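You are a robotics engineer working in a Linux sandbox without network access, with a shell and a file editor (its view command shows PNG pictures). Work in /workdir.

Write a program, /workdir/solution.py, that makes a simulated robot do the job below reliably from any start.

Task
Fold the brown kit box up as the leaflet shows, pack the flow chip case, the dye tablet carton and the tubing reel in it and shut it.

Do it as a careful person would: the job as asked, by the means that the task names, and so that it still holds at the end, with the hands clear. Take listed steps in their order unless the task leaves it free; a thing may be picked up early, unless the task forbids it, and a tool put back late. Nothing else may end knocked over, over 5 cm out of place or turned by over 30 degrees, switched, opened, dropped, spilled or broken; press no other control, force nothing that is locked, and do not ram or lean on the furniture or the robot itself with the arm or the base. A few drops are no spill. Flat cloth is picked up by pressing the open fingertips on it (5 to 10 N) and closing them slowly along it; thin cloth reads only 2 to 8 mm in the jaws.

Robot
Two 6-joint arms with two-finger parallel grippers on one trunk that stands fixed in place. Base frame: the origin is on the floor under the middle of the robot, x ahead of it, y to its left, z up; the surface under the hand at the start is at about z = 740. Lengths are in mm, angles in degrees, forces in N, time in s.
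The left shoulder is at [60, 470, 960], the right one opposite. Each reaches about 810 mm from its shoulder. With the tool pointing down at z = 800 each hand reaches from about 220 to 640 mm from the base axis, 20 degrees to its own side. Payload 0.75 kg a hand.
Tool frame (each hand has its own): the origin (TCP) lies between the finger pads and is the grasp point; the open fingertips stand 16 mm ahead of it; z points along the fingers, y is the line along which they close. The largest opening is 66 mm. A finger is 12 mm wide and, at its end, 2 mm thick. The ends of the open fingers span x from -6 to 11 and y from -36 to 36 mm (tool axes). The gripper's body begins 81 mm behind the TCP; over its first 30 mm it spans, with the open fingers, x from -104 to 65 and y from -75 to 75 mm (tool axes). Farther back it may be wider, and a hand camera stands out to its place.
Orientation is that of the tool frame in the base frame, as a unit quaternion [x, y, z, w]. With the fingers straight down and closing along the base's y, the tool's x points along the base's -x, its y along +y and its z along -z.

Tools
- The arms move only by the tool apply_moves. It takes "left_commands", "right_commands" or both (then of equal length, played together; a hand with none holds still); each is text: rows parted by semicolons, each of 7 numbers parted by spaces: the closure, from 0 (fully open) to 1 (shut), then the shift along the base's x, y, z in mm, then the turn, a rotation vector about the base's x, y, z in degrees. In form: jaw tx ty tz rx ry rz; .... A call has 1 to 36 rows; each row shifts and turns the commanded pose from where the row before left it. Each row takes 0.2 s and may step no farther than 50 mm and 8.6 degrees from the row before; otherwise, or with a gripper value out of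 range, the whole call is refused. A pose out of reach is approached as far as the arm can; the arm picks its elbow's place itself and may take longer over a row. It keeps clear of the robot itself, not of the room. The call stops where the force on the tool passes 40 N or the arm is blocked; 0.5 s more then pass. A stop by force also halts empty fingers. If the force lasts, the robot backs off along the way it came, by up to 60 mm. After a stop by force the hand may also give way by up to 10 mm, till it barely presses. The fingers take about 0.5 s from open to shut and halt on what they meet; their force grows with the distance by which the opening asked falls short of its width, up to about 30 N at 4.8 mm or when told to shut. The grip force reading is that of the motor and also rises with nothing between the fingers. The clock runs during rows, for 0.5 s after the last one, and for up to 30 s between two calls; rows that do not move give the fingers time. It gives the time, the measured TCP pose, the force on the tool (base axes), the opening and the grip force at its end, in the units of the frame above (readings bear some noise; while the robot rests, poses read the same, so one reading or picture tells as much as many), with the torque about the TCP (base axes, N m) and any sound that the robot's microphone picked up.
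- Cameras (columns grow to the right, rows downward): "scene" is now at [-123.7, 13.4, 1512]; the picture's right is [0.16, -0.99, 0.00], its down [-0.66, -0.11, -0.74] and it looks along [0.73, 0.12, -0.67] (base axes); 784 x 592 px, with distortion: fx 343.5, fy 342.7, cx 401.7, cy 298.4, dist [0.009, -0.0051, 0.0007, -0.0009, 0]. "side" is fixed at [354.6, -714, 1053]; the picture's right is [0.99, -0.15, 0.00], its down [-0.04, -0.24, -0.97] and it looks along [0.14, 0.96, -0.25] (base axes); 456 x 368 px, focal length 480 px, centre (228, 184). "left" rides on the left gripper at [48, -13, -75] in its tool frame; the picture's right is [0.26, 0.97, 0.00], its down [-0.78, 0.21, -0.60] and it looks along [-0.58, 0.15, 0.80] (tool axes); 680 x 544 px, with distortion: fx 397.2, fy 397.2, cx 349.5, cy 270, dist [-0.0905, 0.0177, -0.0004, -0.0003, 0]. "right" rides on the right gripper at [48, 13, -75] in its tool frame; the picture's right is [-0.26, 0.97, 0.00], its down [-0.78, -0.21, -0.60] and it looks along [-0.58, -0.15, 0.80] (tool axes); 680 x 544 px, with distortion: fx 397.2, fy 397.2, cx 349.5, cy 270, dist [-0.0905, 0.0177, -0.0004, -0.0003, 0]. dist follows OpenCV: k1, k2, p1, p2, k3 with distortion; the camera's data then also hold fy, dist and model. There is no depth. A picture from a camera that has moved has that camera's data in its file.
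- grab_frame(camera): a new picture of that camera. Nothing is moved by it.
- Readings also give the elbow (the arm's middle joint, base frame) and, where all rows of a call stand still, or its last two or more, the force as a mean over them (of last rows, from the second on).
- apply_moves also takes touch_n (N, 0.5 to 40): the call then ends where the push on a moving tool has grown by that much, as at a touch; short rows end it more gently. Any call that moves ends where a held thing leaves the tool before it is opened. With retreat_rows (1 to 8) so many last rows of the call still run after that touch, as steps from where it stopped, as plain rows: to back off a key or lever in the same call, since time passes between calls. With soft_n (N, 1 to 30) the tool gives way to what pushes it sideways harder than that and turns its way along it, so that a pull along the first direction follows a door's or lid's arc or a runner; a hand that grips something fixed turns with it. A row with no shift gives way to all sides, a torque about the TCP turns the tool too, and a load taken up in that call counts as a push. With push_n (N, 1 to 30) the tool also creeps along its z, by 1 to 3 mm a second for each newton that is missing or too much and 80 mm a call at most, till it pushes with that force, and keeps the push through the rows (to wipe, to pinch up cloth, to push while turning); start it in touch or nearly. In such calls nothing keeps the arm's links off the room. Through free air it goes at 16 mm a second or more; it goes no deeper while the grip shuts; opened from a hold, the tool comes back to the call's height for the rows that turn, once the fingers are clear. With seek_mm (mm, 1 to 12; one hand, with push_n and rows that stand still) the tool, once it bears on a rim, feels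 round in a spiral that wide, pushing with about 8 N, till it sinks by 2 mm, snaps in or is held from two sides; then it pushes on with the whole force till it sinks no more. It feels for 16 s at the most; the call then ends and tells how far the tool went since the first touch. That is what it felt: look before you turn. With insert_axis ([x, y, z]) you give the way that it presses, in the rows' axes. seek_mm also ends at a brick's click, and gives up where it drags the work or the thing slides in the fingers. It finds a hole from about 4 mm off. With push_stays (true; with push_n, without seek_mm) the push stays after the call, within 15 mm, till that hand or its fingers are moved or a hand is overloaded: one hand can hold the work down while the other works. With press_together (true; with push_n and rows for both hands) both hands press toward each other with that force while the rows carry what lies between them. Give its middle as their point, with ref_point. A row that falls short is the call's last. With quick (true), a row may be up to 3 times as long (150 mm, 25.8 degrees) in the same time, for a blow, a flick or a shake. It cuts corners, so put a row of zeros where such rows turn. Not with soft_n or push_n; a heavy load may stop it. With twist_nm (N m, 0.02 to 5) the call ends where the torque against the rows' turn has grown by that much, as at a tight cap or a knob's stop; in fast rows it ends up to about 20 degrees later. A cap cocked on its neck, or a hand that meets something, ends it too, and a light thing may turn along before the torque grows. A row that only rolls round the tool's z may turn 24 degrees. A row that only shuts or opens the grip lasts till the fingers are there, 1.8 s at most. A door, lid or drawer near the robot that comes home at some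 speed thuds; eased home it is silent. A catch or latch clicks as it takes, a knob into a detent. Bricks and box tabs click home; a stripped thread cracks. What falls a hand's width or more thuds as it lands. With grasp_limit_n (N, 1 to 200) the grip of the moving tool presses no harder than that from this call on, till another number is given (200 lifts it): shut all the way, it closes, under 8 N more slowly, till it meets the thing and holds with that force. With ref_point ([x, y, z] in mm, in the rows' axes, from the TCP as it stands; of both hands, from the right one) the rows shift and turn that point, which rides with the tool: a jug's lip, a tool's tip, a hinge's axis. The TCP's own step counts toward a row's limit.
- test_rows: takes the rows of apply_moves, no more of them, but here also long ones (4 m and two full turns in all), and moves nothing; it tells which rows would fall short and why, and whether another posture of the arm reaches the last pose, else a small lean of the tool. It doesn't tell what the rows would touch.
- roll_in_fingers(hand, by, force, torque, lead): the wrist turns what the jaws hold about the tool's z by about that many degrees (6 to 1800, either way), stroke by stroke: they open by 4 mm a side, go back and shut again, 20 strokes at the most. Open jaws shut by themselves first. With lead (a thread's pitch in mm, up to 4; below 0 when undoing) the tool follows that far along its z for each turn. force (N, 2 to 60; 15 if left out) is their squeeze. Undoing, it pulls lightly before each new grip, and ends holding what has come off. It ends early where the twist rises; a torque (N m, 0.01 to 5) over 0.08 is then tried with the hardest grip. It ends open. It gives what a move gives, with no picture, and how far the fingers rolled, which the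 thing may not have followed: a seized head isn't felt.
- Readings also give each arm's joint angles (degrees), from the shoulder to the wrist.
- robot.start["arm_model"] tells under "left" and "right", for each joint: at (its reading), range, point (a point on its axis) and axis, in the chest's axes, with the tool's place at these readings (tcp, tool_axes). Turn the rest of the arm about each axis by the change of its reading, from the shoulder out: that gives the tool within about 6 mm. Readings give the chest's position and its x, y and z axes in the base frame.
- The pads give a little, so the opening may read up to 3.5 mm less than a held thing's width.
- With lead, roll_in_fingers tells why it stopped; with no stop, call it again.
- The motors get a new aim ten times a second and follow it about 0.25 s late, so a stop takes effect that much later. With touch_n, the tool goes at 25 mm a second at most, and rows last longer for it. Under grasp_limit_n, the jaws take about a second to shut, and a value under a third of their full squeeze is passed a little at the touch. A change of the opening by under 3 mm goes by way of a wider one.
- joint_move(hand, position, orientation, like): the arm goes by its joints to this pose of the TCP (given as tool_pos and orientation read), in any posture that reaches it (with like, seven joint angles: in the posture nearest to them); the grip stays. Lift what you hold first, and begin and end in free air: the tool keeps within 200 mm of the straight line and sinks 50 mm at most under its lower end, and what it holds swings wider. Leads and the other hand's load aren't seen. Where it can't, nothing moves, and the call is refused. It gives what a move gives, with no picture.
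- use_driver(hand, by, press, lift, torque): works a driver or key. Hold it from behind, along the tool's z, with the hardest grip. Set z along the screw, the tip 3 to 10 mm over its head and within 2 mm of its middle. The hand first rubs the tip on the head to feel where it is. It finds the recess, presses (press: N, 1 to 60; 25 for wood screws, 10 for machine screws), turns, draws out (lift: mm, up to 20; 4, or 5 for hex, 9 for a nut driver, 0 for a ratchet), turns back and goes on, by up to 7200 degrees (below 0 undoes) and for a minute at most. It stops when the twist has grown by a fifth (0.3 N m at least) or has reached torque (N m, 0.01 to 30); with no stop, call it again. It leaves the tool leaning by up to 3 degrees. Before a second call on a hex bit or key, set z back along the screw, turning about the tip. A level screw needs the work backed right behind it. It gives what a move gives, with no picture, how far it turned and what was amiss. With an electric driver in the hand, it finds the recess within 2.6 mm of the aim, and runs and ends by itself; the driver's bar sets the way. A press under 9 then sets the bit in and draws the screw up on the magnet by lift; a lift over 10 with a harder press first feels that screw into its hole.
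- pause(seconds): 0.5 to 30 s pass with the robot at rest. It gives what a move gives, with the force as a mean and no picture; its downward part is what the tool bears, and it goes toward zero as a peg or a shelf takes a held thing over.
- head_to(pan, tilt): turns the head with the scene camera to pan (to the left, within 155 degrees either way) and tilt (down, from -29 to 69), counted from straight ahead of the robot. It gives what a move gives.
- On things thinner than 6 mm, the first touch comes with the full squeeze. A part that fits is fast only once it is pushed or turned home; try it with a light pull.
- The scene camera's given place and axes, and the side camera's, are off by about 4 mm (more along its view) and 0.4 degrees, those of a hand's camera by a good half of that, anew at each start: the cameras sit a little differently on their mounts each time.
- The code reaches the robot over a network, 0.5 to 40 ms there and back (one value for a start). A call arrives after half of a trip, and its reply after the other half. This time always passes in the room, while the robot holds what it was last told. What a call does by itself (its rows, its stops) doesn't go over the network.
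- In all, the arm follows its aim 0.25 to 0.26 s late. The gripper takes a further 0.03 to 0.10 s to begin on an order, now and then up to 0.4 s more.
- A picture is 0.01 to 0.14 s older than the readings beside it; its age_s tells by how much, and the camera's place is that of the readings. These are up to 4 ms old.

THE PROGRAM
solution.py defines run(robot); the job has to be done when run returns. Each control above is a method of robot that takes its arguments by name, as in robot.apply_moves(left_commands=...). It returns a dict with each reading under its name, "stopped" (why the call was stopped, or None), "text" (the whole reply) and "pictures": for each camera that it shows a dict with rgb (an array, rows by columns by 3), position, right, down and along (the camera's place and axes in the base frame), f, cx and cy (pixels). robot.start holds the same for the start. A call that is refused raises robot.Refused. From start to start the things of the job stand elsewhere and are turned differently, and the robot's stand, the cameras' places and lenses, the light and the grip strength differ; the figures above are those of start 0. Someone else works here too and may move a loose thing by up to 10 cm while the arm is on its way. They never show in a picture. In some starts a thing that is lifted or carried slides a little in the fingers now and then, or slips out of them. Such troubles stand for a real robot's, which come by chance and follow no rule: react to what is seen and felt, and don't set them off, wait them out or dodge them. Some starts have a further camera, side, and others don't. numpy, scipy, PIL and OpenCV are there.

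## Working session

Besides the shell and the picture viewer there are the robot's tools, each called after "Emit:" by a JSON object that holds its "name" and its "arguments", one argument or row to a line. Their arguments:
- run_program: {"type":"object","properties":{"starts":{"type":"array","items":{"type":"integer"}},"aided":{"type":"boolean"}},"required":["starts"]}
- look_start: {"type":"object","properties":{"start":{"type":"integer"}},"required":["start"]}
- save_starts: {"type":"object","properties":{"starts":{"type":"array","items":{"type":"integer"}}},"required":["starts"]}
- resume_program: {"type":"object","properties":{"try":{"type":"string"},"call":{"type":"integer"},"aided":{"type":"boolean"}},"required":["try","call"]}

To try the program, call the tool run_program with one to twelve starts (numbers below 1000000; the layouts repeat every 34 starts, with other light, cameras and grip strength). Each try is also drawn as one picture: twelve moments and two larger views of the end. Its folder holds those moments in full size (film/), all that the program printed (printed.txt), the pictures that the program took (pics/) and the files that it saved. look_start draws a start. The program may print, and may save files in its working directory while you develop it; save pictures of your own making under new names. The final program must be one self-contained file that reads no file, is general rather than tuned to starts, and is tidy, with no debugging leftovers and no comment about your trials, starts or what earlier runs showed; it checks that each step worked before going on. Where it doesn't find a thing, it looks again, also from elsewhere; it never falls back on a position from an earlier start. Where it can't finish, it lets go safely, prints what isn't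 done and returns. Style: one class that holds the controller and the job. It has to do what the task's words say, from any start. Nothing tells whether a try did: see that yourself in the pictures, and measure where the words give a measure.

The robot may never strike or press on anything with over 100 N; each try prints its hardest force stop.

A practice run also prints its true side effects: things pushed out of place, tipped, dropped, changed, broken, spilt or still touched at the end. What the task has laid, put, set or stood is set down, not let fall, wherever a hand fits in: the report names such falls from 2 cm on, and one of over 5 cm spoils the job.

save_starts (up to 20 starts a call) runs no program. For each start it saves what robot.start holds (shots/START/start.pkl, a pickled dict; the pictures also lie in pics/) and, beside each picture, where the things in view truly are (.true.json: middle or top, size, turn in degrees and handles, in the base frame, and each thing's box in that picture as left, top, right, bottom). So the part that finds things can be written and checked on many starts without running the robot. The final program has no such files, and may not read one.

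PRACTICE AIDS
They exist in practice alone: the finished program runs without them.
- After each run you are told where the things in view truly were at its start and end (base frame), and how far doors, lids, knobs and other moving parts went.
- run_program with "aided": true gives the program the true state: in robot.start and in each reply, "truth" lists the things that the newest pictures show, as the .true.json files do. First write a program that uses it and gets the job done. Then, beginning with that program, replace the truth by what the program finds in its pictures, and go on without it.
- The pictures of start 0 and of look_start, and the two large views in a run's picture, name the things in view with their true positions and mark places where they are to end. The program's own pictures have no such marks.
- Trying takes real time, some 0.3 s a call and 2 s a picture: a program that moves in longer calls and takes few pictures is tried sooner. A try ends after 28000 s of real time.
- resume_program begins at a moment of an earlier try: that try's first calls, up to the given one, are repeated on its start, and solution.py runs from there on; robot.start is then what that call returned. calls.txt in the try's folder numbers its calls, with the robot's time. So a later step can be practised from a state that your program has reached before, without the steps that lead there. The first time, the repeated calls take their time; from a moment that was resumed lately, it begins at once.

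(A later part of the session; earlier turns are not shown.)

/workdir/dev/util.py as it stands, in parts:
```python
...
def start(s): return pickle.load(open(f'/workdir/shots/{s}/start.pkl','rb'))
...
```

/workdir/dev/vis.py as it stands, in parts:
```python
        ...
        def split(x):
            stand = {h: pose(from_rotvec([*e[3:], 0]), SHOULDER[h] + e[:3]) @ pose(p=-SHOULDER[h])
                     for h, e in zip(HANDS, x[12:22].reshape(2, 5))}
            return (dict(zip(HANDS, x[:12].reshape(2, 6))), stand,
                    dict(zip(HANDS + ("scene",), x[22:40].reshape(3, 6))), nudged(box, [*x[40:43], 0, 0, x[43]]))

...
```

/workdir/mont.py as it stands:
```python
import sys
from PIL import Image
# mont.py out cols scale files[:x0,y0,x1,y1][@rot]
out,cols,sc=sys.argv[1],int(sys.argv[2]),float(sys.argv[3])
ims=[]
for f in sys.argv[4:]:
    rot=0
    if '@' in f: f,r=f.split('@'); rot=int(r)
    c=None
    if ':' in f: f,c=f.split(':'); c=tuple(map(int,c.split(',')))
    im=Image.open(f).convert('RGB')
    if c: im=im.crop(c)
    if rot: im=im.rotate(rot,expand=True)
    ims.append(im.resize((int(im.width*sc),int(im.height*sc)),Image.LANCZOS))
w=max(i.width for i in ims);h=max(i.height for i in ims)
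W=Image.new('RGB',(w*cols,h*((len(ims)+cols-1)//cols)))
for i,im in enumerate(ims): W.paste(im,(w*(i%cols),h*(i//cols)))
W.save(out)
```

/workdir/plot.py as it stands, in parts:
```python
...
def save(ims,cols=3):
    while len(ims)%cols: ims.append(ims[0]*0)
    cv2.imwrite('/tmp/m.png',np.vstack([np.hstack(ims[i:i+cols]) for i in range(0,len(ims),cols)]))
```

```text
truly, parts that move: brown kit box back wall turns from 90 (shut) to 0 (open) degrees: -0 at the start, -2.6 to 90.5 on the way, 87.8 at the end; brown kit box left front ear turns from 90 (shut) to 0 (open) degrees: -0 at the start, -18.2 to 150 on the way, 89.6 at the end; brown kit box lid turns from 90 (shut) to 0 (open) degrees: 0 at the start, 0 to 94.9 on the way, 94.9 at the end; brown kit box inner wall turns from 90 (shut) to 0 (open) degrees: -0 at the start, -0 to 107.8 on the way, 105.2 at the end; brown kit box wall top turns from 90 (shut) to 0 (open) degrees: -0 at the start, -0.2 to 88.7 on the way, 73.7 at the end; brown kit box right lid wing turns from 90 (shut) to 0 (open) degrees: 0 at the start, 0 to 154.4 on the way, 91.7 at the end; brown kit box left back ear turns from 90 (shut) to 0 (open) degrees: 0 at the start, -18.1 to 165.5 on the way, 90.5 at the end; brown kit box left lid wing turns from 90 (shut) to 0 (open) degrees: 0 at the start, 0 to 158.2 on the way, 93.5 at the end
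Setback: a move ended early: out of reach
Setback: the hands have no room
The box is folded, packed and shut.

start 126: the program ran to its end; ended at 1675 s after 738 calls; force stops 0; side effects: none; picture: runs/067_start126/film.png
truly, at the start (base frame, mm): brown kit box middle [373.0, 152.0, 741.0], turned -162.0 degrees; flow chip case middle [469.0, 462.0, 749.0], turned 5.0 degrees; brown kit box inside top [374.0, 151.0, 743.0], turned -162.0 degrees; dye tablet carton middle [467.0, 361.0, 749.0], turned 167.0 degrees; tubing reel middle [528.0, -276.0, 749.0], turned 65.0 degrees; brown kit box left front ear middle [444.0, 282.0, 741.0], turned to -0.0 degrees (shut 90.0, open 0.0); brown kit box right back ear middle [302.0, 23.0, 741.0], turned to 0.0 degrees (shut 90.0, open 0.0); brown kit box inner wall middle [325.0, 305.0, 741.0], turned to 0.0 degrees (shut 90.0, open 0.0); brown kit box right lid wing middle [343.0, -70.0, 741.0], turned to 0.0 degrees (shut 90.0, open 0.0); brown kit box wall top middle [333.0, 277.0, 741.0], turned to -0.0 degrees (shut 90.0, open 0.0); brown kit box front wall middle [342.0, 250.0, 741.0], turned to -0.0 degrees (shut 90.0, open 0.0); brown kit box back wall middle [404.0, 55.0, 741.0], turned to -0.0 degrees (shut 90.0, open 0.0); brown kit box left side middle [475.0, 185.0, 741.0], turned to -0.0 degrees (shut 90.0, open 0.0); brown kit box lid middle [433.0, -38.0, 741.0], turned to 0.0 degrees (shut 90.0, open 0.0); brown kit box right side middle [271.0, 120.0, 741.0], turned to -0.0 degrees (shut 90.0, open 0.0); brown kit box lid flap middle [461.0, -126.0, 741.0], turned to 0.0 degrees (shut 90.0, open 0.0)
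truly, at the end (base frame, mm): brown kit box middle [373.0, 31.0, 741.0], turned -177.0 degrees; flow chip case middle [341.0, 35.0, 752.0], turned 92.0 degrees; brown kit box inside top [373.0, 30.0, 743.0], turned -177.0 degrees; dye tablet carton middle [402.0, 53.0, 752.0], turned 2.0 degrees; tubing reel middle [403.0, -5.0, 752.0], turned -113.0 degrees; brown kit box wall top middle [370.0, 105.0, 793.0], turned to 81.3 degrees (shut 90.0, open 0.0); brown kit box front wall middle [369.0, 108.0, 767.0], turned to 89.5 degrees (shut 90.0, open 0.0); brown kit box right front ear middle [317.0, 102.0, 767.0], turned to 89.6 degrees (shut 90.0, open 0.0); brown kit box inner wall middle [370.0, 101.0, 768.0], turned to 97.8 degrees (shut 90.0, open 0.0); brown kit box left front ear middle [422.0, 107.0, 767.0], turned to 89.6 degrees (shut 90.0, open 0.0); brown kit box lid flap middle [370.0, 96.0, 765.0], turned to 84.8 degrees (shut 90.0, open 0.0); brown kit box right back ear middle [324.0, -45.0, 767.0], turned to 89.5 degrees (shut 90.0, open 0.0); brown kit box back wall middle [377.0, -46.0, 767.0], turned to 87.7 degrees (shut 90.0, open 0.0); brown kit box lid middle [373.0, 24.0, 789.0], turned to 94.9 degrees (shut 90.0, open 0.0); brown kit box left back ear middle [430.0, -39.0, 767.0], turned to 89.8 degrees (shut 90.0, open 0.0); brown kit box right side middle [292.0, 28.0, 767.0], turned to 89.7 degrees (shut 90.0, open 0.0)
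truly, parts that move: brown kit box left front ear turns from 90 (shut) to 0 (open) degrees: -0 at the start, -14.3 to 156.5 on the way, 89.6 at the end; brown kit box right back ear turns from 90 (shut) to 0 (open) degrees: 0 at the start, -23.9 to 155.2 on the way, 89.5 at the end; brown kit box inner wall turns from 90 (shut) to 0 (open) degrees: 0 at the start, 0 to 99.6 on the way, 97.8 at the end; brown kit box right lid wing turns from 90 (shut) to 0 (open) degrees: 0 at the start, 0 to 156.6 on the way, 91.7 at the end; brown kit box wall top turns from 90 (shut) to 0 (open) degrees: -0 at the start, -0.1 to 93.2 on the way, 81.3 at the end; brown kit box front wall turns from 90 (shut) to 0 (open) degrees: -0 at the start, -0.3 to 91.6 on the way, 89.5 at the end; brown kit box back wall turns from 90 (shut) to 0 (open) degrees: -0 at the start, -2.5 to 89.8 on the way, 87.7 at the end; brown kit box left side turns from 90 (shut) to 0 (open) degrees: -0 at the start, -0 to 141.5 on the way, 89.7 at the end
Setback: no reach to [[475.0, 459.0, 768.0]]
Setback: no reach to [[475.0, 459.0, 768.0]]
The box is folded, packed and shut.
```

```bash
cd /workdir && python3 mont.py /tmp/ends67.png 4 0.75 $(for d in runs/067_*; do echo $d/film.png:700,600,1220,1000; done); grep -n "is not in the fingers\|have come down on" solution.py; head -c 900 runs/067_start130/calls.txt; echo; grep -n -i "thud\|left the tool\|leaves\|slip\|passed its limit" runs/06[67]_*/calls.txt | cut -c1-260 | head -30
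```

```text
1635:            raise RuntimeError(f"the fingers have come down on the {name}")
1650:            raise RuntimeError(f"the {name} is not in the fingers")
1 2.4 s joint_move
2 4.8 s joint_move
3 6.0 s head_to
4 6.0 s grab_frame
5 11.8 s apply_moves
6 11.9 s grab_frame
7 17.9 s apply_moves
8 17.9 s grab_frame
9 24.8 s apply_moves
10 24.8 s grab_frame
11 31.1 s apply_moves
12 31.1 s grab_frame
13 33.7 s apply_moves
14 33.8 s grab_frame
15 38.1 s apply_moves
16 38.2 s grab_frame
17 45.2 s apply_moves
18 45.3 s grab_frame
19 54.0 s apply_moves
20 54.8 s joint_move
21 54.8 s grab_frame
22 59.1 s apply_moves
23 59.1 s grab_frame
24 65.3 s apply_moves
25 65.3 s grab_frame
26 68.7 s apply_moves
27 68.7 s grab_frame
28 75.9 s apply_moves
29 76.0 s grab_frame
30 82.9 s apply_moves
31 83.0 s grab_frame
32 90.5 s apply_moves
33 90.5 s grab_frame
34 97.5 s apply_moves
35 97.5 s grab_frame
36 105.2 s apply_moves
37 106.0 s joint_move
38 106.0 s grab_frame
39 106.3 s grab_frame
40 106.4 s grab_frame
41 106.5 s grab_frame
42 116.7 s apply_moves
43 118.4 s
```

View /tmp/ends67.png

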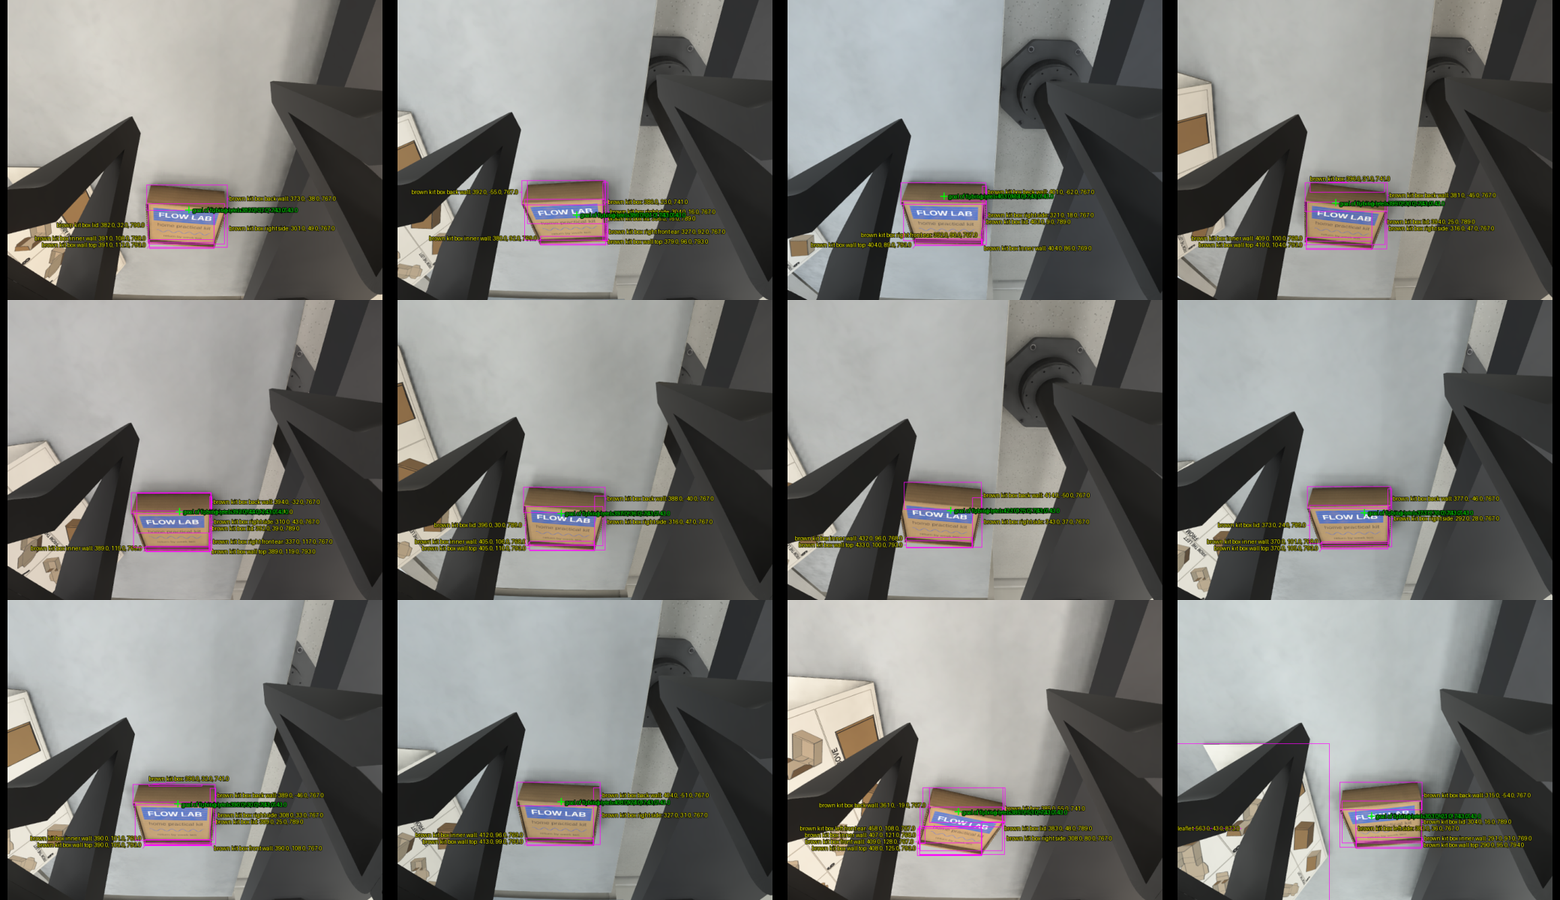

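```bash
cd /workdir && sed -n 1555,1700p solution.py; for s in 066_start115 066_start117 067_start107 067_start132 067_start130; do echo $s $(ls runs/$s/pics | grep -c png) $(ls runs/$s/pics | grep png | tail -3); done
```

```text
    def carrying(self, name, source, goal):
        """A task: take a thing across its width and set it down at the goal, turned any way, or else in the box."""
        length, width, height = SIZES[name]
        source, disc, boxed = inverse(self.box) @ source, length == width, goal is None
        near, v, yaw = SLOTS[name]
        goal = flat(-near * np.sign(self.box[0, 0]), v, CARD + height / 2, yaw) if boxed else inverse(self.box) @ goal

        def make(flip, lean, twist, spin):
            R = turn(EZ, twist * disc + 90 + 90 * flip) @ turn(EY, lean) @ DOWN
            grip = Way(np.zeros(3), R, min(width + 22, OPENING))
            grip = raised(grip, (1.5 if disc else 4) - height / 2 - lowest(grip))
            take, = placed(source, [grip])
            spin = 180 * round(spin / 180) if boxed and not disc else spin
            give, = placed(goal @ flat(0, 0, 0, spin), [drawn(grip, 0, width + 8)])
            return [take, raised(take, 25), raised(give, 65 if boxed else 25), give]
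        return make, [(-40, 0, 40), (-100, 0, 100), (-180, 0, 180)]

    def in_box(self, T):
        return self.angles["inner"] > 45 and np.abs(difference(self.box, T)[:2]).max() < 75

    def find_things(self, pictures):
        """Note where these pictures show the things. One that is seen outside the box does not count as packed."""
        for name in SIZES:
            _, self.things[name] = max((self.find_thing(cam, name) for cam in pictures), key=lambda seen: seen[0])
            if self.things[name] is None:
                del self.things[name]
            elif not self.in_box(self.things[name]):
                self.packed.discard(name)

    def observe(self, *names):
        """Look at the box and the things with all cameras, turning the head if need be. True if one has been moved."""
        before = {"box": self.box, **{name: T for name, T in self.things.items() if name not in self.packed}}
        for pan, tilt in GAZES[::-1]:
            pictures = [self.look(camera) for camera in CAMERAS]
            if self.find_box(pictures, names):
                self.check_front(pictures)
                self.find_things(pictures)
                now = {**before, "box": self.box, **self.things}
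                return any(np.linalg.norm((now[name] - T)[:3, 3]) > 30 for name, T in before.items())
            self.reply = self.call("head_to", pan=pan, tilt=tilt)
        raise RuntimeError("the box is not to be seen")

    def search(self, name):
        """Look for a thing from above the different parts of the table."""
        for y, hand in itertools.product((100, 300, 500), HANDS):
            if name not in self.things:
                R = turn(EY, -25) @ turn(EZ, 180 - 30 * SIDE[hand]) @ DOWN
                with contextlib.suppress(RuntimeError):
                    self.travel(hand, Way(np.array([400.0, SIDE[hand] * y, 1010]), R), 50)
                    self.find_things([self.look(hand), self.look("scene")])
                self.park(hand)
        if name not in self.things:
            raise RuntimeError(f"the {name} is not to be seen")

    def move_thing(self, name, goal=None):
        """Pick a thing up after a close look and set it down at the goal. One that lies too far off is slid nearer."""
        source, length = self.things[name], SIZES[name][0]

        def planned(task):
            return self.choose(HANDS, *task, tries=600, but=[name])

        if planned(self.carrying(name, source, source)).cost > 1:
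            if self.in_box(source):
                self.packed.add(name)
            else:
                self.slide(planned(self.sliding(self.fingering(name, source), source, self.free_spot(name, []))))
            return
        plan = self.arrange(lambda: planned(self.carrying(name, source, goal)), slide=goal is None)
        hand = plan.hand
        self.things.pop(name, None)
        view = self.viewpoint(hand, source[:3, 3], self.box[:3, :3] @ plan.path[0].R, 150)
        self.travel(hand, self.backed(hand, view, 35, 0), 8)
        _, seen = self.find_thing(self.look(hand), name)
        if seen is None or np.linalg.norm((seen - source)[:3, 3]) > 40:
            raise RuntimeError(f"the {name} is not where it was")
        seen = seen @ flat(0, 0, 0, 180 * round((heading(source) - heading(seen)) / 180))
        take, lifted, over, give = placed(self.box, self.carrying(name, seen, goal)[0](*plan.values))
        self.reach(hand, [lifted])
        self.move({hand: [take]}, 6)
        if self.miss(hand)[2] > 7:
            raise RuntimeError(f"the fingers have come down on the {name}")
        take, lifted, over, held = (drawn(way, 0, 0.0) for way in (take, lifted, over, give))
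        self.move({hand: [take] * 6}, 45, grasp_limit_n=15)
        self.check_grip(hand, name)
        self.move({hand: [lifted]}, 8)
        self.check_grip(hand, name)
        self.travel(hand, over, 1.5, length)
        self.check_grip(hand, name)
        self.follow(hand, [raised(held, 22), raised(held, -1)], 7)
        self.move({hand: [give] * 3 + [drawn(give, over.p[2] - give.p[2], give.opening)]}, 8, grasp_limit_n=200)
        if goal is None:
            self.packed.add(name)

    def check_grip(self, hand, name):
        if self.reply[hand + "_opening"] < 10:
            raise RuntimeError(f"the {name} is not in the fingers")

    def free_spot(self, name, zones):
        """The place within easy reach, nearest to a thing, that is clear of these zones and of all else."""
        source, spots = self.things[name], TOP_VIEW[55:115:3, 35:-35:3].reshape(-1, 3)
        apart = np.linalg.norm(spots[:, None, :2] - self.room_points([name])[::3, :2], axis=2).min(1)
        room = np.min([apart - 105, within(self.table, spots) - 70]
                      + [-within(zone, spots) - 45 for zone in zones + [footprint(self.box)]], 0)
        x, y, _ = spots[np.argmin(np.linalg.norm(spots - source[:3, 3], axis=1) - 20 * np.minimum(room, 0))]
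        return flat(x, y, source[2, 3], heading(source))

    # ------------------------------------------------------------------ the job

    def withdraw(self):
        """Set down and let go of whatever is held, and draw both hands back along their fingers."""
        for hand in HANDS:
            way, gap = self.aim[hand], self.reply[hand + "_opening"]
            if self.parked(hand):
                continue
            if way.opening == 0 and gap > 28:
                with contextlib.suppress(RuntimeError):
                    self.move({hand: [raised(way, TABLE_Z + 4 - lowest(way))]}, 5, touch_n=10)
            way = drawn(self.aim[hand], 0, min(max(way.opening, gap + 12), OPENING))
            with contextlib.suppress(RuntimeError):
                self.move({hand: [way, way, self.backed(hand, way, 5, 45)]}, 8, grasp_limit_n=200)

    def attempt(self, action, *arguments):
        """Do something, let go if it goes wrong, and take the hands out of the way."""
        try:
            action(*arguments)
        except Exception as setback:
            print("Setback:", setback)
            self.setbacks += 1
            if self.setbacks > MOST_SETBACKS:
                raise
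            self.withdraw()
        self.angles["tipped"] = 0
        self.park(*HANDS)

    def fold(self, name, least, action, *arguments, peak=None):
        """Fold a panel, again and farther if need be, till it is seen to rest at this angle at least."""
        more = 0
        for _ in range(5):
            if name != "front" and self.angles["inner"] > 45:
                self.lock_front()
            if self.angles[name] >= least - more / 2:
                return
            self.attempt(action, *arguments, *([peak + more] if peak else []))
            if self.observe(*CHAINS.get(name, [name])) and self.angles["back"] < 80:
                self.make_room()
            more += 4 * (self.angles[name] > least - 12)
066_start115 206 817_scene.png 818_left.png 819_right.png
066_start117 202 807_scene.png 808_left.png 809_right.png
067_start107 206 817_scene.png 818_left.png 819_right.png
067_start132 224 876_scene.png 877_left.png 878_right.png
067_start130 209 844_scene.png 845_left.png 846_right.png
```

```bash
cd /workdir && python3 - <<'E'
for s in ['066_start115','066_start117','067_start107','067_start132','067_start130','066_start116']:
    L=[l.split() for l in open(f'runs/{s}/calls.txt')]
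    code={'apply_moves':'m','grab_frame':'G','joint_move':'J','head_to':'H','pause':'p','test_rows':'t'}
    t=''.join(code.get(l[3],'?') for l in L if len(l)>3)
    import re
    print(s)
    segs=list(re.finditer(r'.*?GGG+',t))
    for m in segs[-9:]:
        print('  ',m.start()+1,L[m.start()][1],m.group())
E
```

```text
066_start115
   552 1264.2 mGGmGGmmmmmmmmmmmmmmmmmmpmmmmmJmJGGG
   588 1336.8 mGGmGGmmmmmmmmmmmmmmmmmpmmmmJmJGGG
   622 1398.0 mGGmGGmmmmmmmmmmmmmpmmmmJmJGGG
   652 1461.7 mGGmGGmmmmmmmpmmmmJmmJGGG
   677 1542.8 mGmmmmmmmmmmmmmmmJGGG
   698 1593.8 mmGmmmmmmmmmmmJGGG
   716 1637.6 mGmmmJGGG
   725 1659.2 mGmmmmmmmmmmmmmJGGG
   744 1708.7 mmGGmGGmmmmmmmpmmmmmmmmmmmpmmmJmJGGG
066_start117
   570 1259.2 mmGGmGGmmmmmmmmmmmmmmmmmmpmmmmmJmmJGGG
   608 1333.6 mGGmGGmmmmmmmmmmmmpmmmmJmJGGG
   637 1393.3 mGGmGGmmmmmmpmmmmJmJGGG
   660 1455.5 mGmmmmmmJGGG
   672 1480.4 mGmmmmmmmmmmJGGG
   688 1509.6 mGmmmmmmmmmmmmmJGGG
   707 1553.1 mGmmmJGGG
   716 1578.6 mmGmmmmmmmmmmmmmmmJGGG
   738 1637.2 mGGmGGmmmmmmpmmmmmmmmmmmpmmJmJGGG
067_start107
   607 1368.3 mGGmGGmmmmmmmmmmmmmpmmmmJmJGGG
   637 1430.2 mGGmGGmmmmmmpmmmmJmJGGG
   660 1487.9 mGmmmmmmmmmmmJGGG
   677 1529.7 mGmmmJGGG
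   686 1551.5 mGmmmmmmmmmmmmJGGG
   704 1597.5 mGmmmJGGG
   713 1622.8 mmGmmmmmmmmJGGG
   728 1656.5 mGmmmmmmmmmmmmmJGGG
   747 1700.2 mmGGmGGmmmmmmpmmmmmmmmmmmpmmmJmJGGG
067_start132
   674 1625.4 mGGmGGmmmmmmmpmmmmJmJGGG
   698 1684.1 mGmmmmmJGGG
   709 1703.2 mGmmmmmmmmmmmmmJGGG
   728 1743.8 mGmmJGGG
   736 1761.5 mGmmmmmmJJmmmmJGGG
   754 1792.7 mGmmmmmmmmmmmmmmJGGG
   774 1834.3 mGmmmJGGG
   783 1860.8 mmGmmmmmmmmmmmmmJGGG
   803 1913.0 mGGmGGmmmmmmmpmmmmmmmmmmmmpmmJmJGGG
067_start130
   586 1363.1 mGGmGGmmmmmmmmmmmmmmmmmpmmmmJmJGGG
   620 1428.5 mGGmGGmmmmmmmmmmmmmmmmmmpmmmmJmmJGGG
   656 1505.0 mGGmGGmmmmmmmmmmmmmpmmmmJmJGGG
   686 1564.2 mGGmGGmmmmmmpmmmmJmJGGG
   709 1621.7 mGmmmmmmmmmmmmmJGGG
   728 1667.6 mGmmmmmmmmmmmmJGGG
   746 1716.2 mGmmmJGGG
   755 1738.7 mGmmmmmmmmmmJGGG
   771 1778.8 mGGmGGmmmmmmmpmmmmmmmmmmmpmmJmJGGG
066_start116
   579 1349.6 mGGmGGmmmmmmmmmmmmmmmmmmpmmmmmJmJGGG
   615 1424.1 mGGmGGmmmmmmmmmmmmmmmmmmpmmmmJmmJGGG
   651 1501.7 mGGmGGmmmmmmmmmmmmmpmmmmJmJGGG
   681 1562.1 mGGmGGmmmmmmpmmmmJmJGGG
   704 1621.0 mGmmmmmmmmmmmmmJGGG
   723 1671.0 mGmmmmmmmmmmJGGG
   739 1720.3 mGmmmJGGG
   748 1744.4 mGmmmmmmmmmmJGGG
   764 1786.3 mmGGmGGmmmmmmpmmmmmmmmmmmmmpmmmJmJGGG
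```

```bash
cd /workdir && python3 - <<'E'
import glob,os
from PIL import Image, ImageDraw
rows=[]
for s,n in [('066_start115',5),('066_start117',6),('067_start107',7),('067_start132',8)]:
    P=sorted(glob.glob(f'runs/{s}/pics/*.png'),key=lambda f:int(os.path.basename(f).split('_')[0]))
    obs=[P[i] for i in range(len(P)-2) if 'scene' in P[i] and 'left' in P[i+1] and 'right' in P[i+2] and int(os.path.basename(P[i+2])[:3])-int(os.path.basename(P[i])[:3])==2]
    rows.append((s,obs[-n-1:-1]))
W=Image.new('RGB',(4*460,8*170))
for c,(s,obs) in enumerate(rows):
    for r,f in enumerate(obs):
        im=Image.open(f).convert('RGB').crop((165,200,625,370))
        ImageDraw.Draw(im).text((3,3),s[-3:]+' '+os.path.basename(f),fill='red')
        W.paste(im,(c*460,r*170))
W.save('/tmp/slips.png')
E
```

```text
(no output)
```

View /tmp/slips.png

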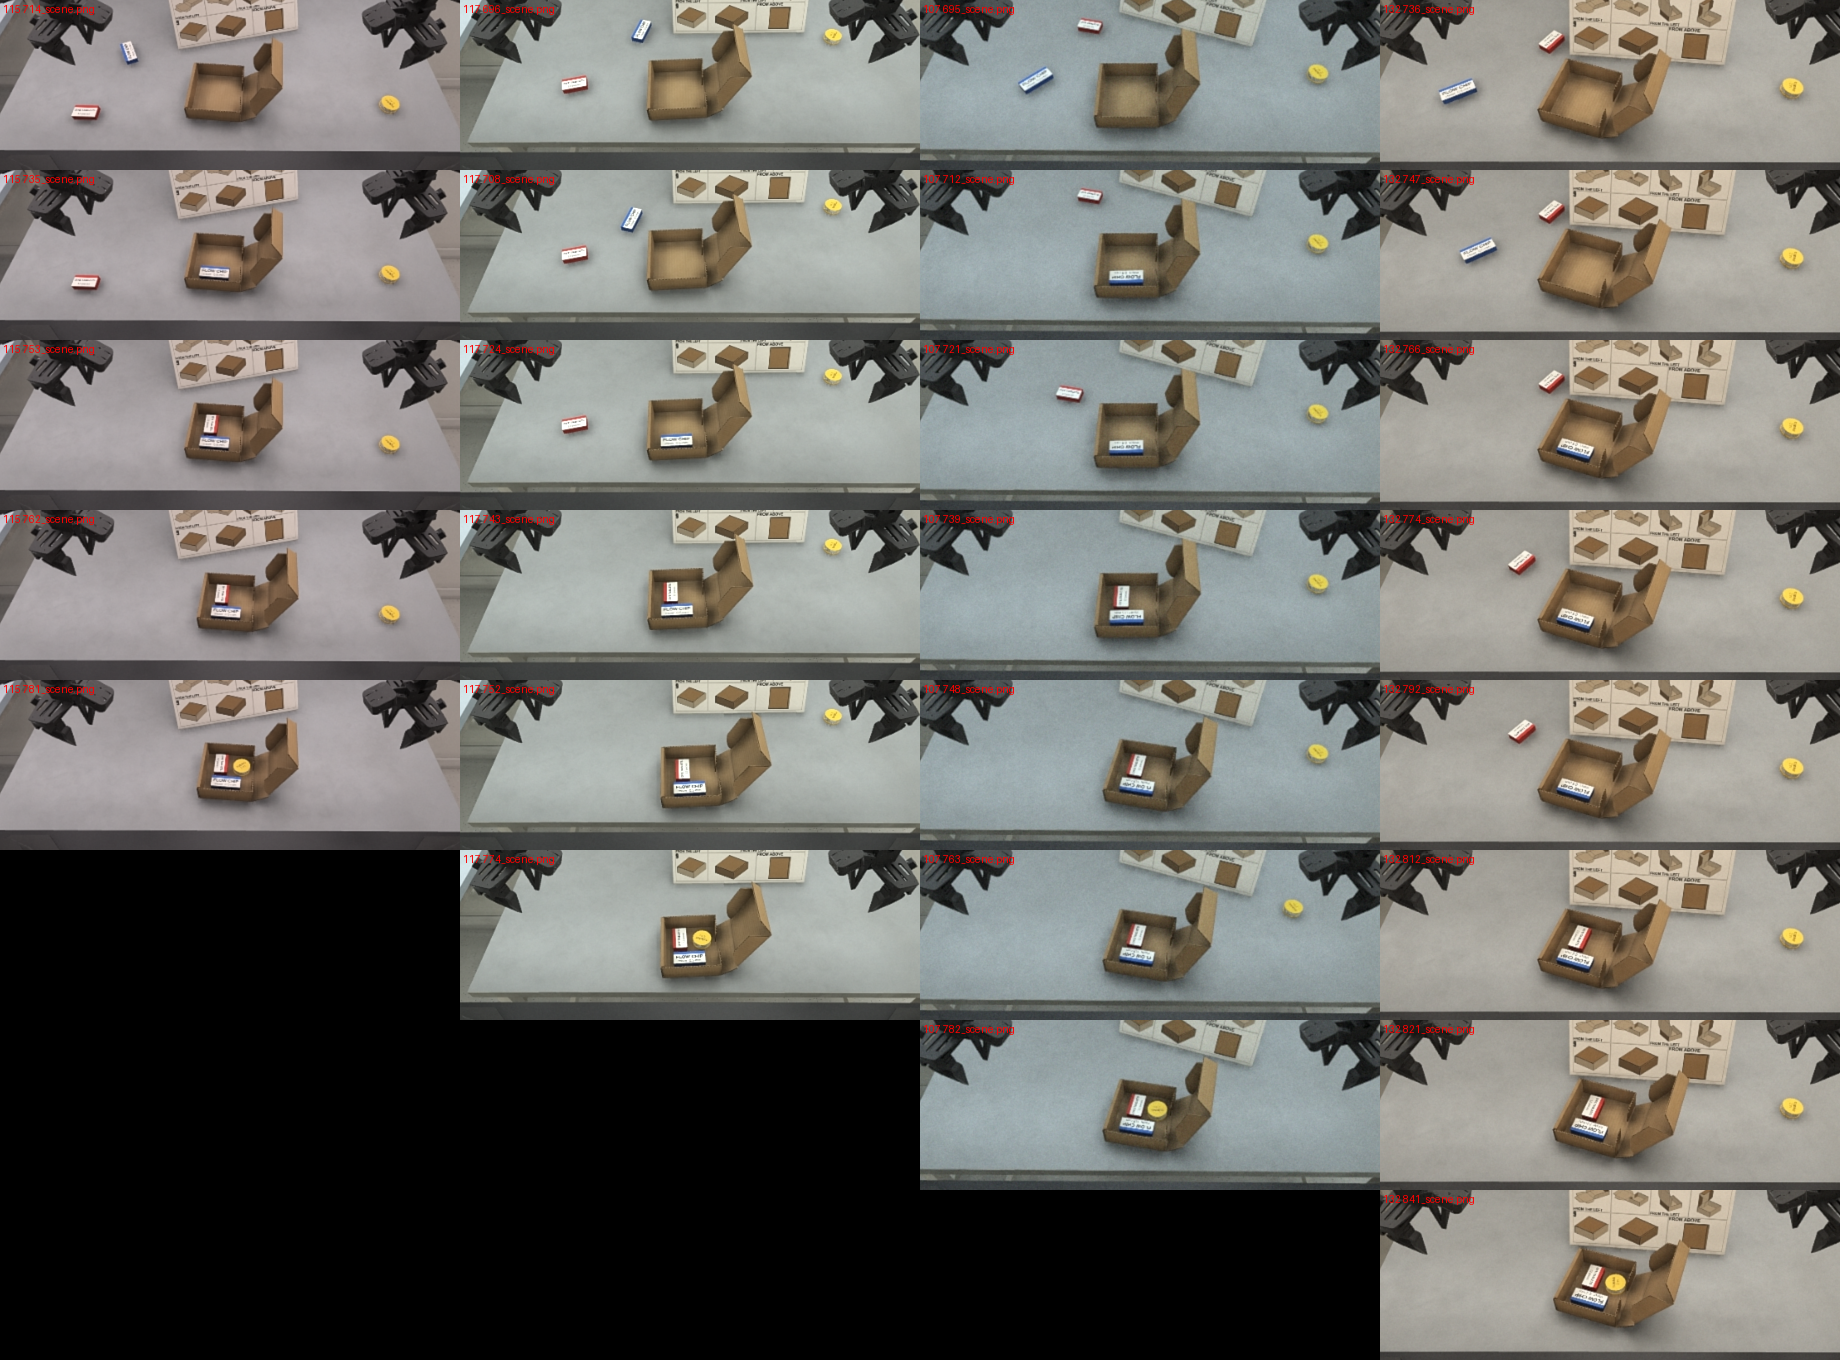

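```bash
cd /workdir && cmp solution.py runs/067_start130/solution.py && cmp solution.py runs/066_start115/solution.py && echo "same as tried"; python3 -m py_compile solution.py && echo compiles; grep -n "^import\|^from\|^class \|^def run" solution.py; grep -n -i "open(\|imread\|imwrite\|pickle\|np.load\|truth\|debug\|trial\|print(" solution.py; tail -62 solution.py
```

```text
same as tried
compiles
7:import contextlib
8:import functools
9:import itertools
10:import math
11:import re
12:from collections import namedtuple
14:import cv2
15:import numpy as np
16:from scipy.ndimage import binary_fill_holes
17:from scipy.optimize import least_squares
18:from scipy.spatial import KDTree
19:from scipy.spatial.transform import Rotation
425:class KitPacker:
1816:def run(robot):
413:def footprint(box):
661:        blank = within(footprint(self.box), TOP_VIEW.reshape(-1, 3)).reshape(brown.shape)
1657:                      + [-within(zone, spots) - 45 for zone in zones + [footprint(self.box)]], 0)
1681:            print("Setback:", setback)
1713:            gap = -within(footprint(box), self.leaflet[self.leaflet[:, 2] < TABLE_Z + 5]).max(initial=-999)
1811:                print(f"Not done: {', '.join(list(stages)[done:])} ({reason}).")
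1813:        print("The box is folded, packed and shut.")
            self.fold(name, 79, self.fold_side, name, peak=peak)
        for name in ("fear+", "fear-"):
            self.fold(name, 78, self.fold_ear, name, peak=150)
        self.fold("front", 28, self.raise_front)
        self.lock_front()
        for name in ("bear+", "bear-"):
            self.fold(name, 88, self.fold_ear, name, peak=161)

    def fold_lid(self):
        """The back wall, the lid's wings and its flap; the lid is left standing open."""
        if max(self.angles["wing+"], self.angles["wing-"]) < 25:
            self.fold("lid", 6, self.cock_lid, peak=50)
            self.fold("back", 30, self.raise_back, peak=91)
        for name in self.near_and_far("wing"):
            ranges = np.sort(PANELS[name].outward[0] * np.array([(26, 30, 33), (45, 75, 95)]))
            poses = [{"back": 28, "lid": 24, name: angle} for angle in (90, 50)]
            self.fold(name, 28, self.lead_panel, name, 24, ranges, *poses)
        self.fold("flap", 36, self.lead_panel, "flap", 20, [(-20, 0, 20), (-40, 0, 40)],
                  {"back": 5, "lid": 0, "flap": 90}, {"back": 5, "lid": 5, "flap": 50})
        for name in ("wing+", "wing-"):
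            self.fold(name, 87, self.fold_on_lid, name, peak=153)
        self.fold("flap", 60, self.fold_on_lid, "flap", peak=114)
        self.fold("back", 30, self.raise_back, peak=80)

    def pack(self):
        """Put the things in their places in the box, first any that has slipped into it."""
        for _ in range(12):
            self.lock_front()
            left = [name for name in SLOTS if name not in self.packed]
            if not left:
                return
            name = max(left, key=lambda name: name in self.things and self.in_box(self.things[name]))
            self.search(name)
            self.attempt(self.move_thing, name)
            self.observe()
        raise RuntimeError("not all things are in the box")

    def close_box(self):
        """Shut the lid, and make sure that nothing is then seen to be left outside."""
        self.fold("lid", 86, self.shut)
        left = [name for name in SLOTS if name not in self.packed]
        if left:
            raise RuntimeError("left outside the box: " + ", ".join(left))

    def do_job(self):
        """Do all stages in their order. Whatever ends one early, the hands let go and what is left is told."""
        stages = {"finding the box": self.survey, "making room": self.make_room, "folding the walls": self.fold_tray,
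                  "folding the lid": self.fold_lid, "packing": self.pack, "shutting": self.close_box}
        for done, stage in enumerate(stages.values()):
            try:
                stage()
            except Exception as reason:
                self.withdraw()
                with contextlib.suppress(RuntimeError):
                    self.park(*HANDS)
                print(f"Not done: {', '.join(list(stages)[done:])} ({reason}).")
                return
        print("The box is folded, packed and shut.")


def run(robot):
    KitPacker(robot).do_job()
```

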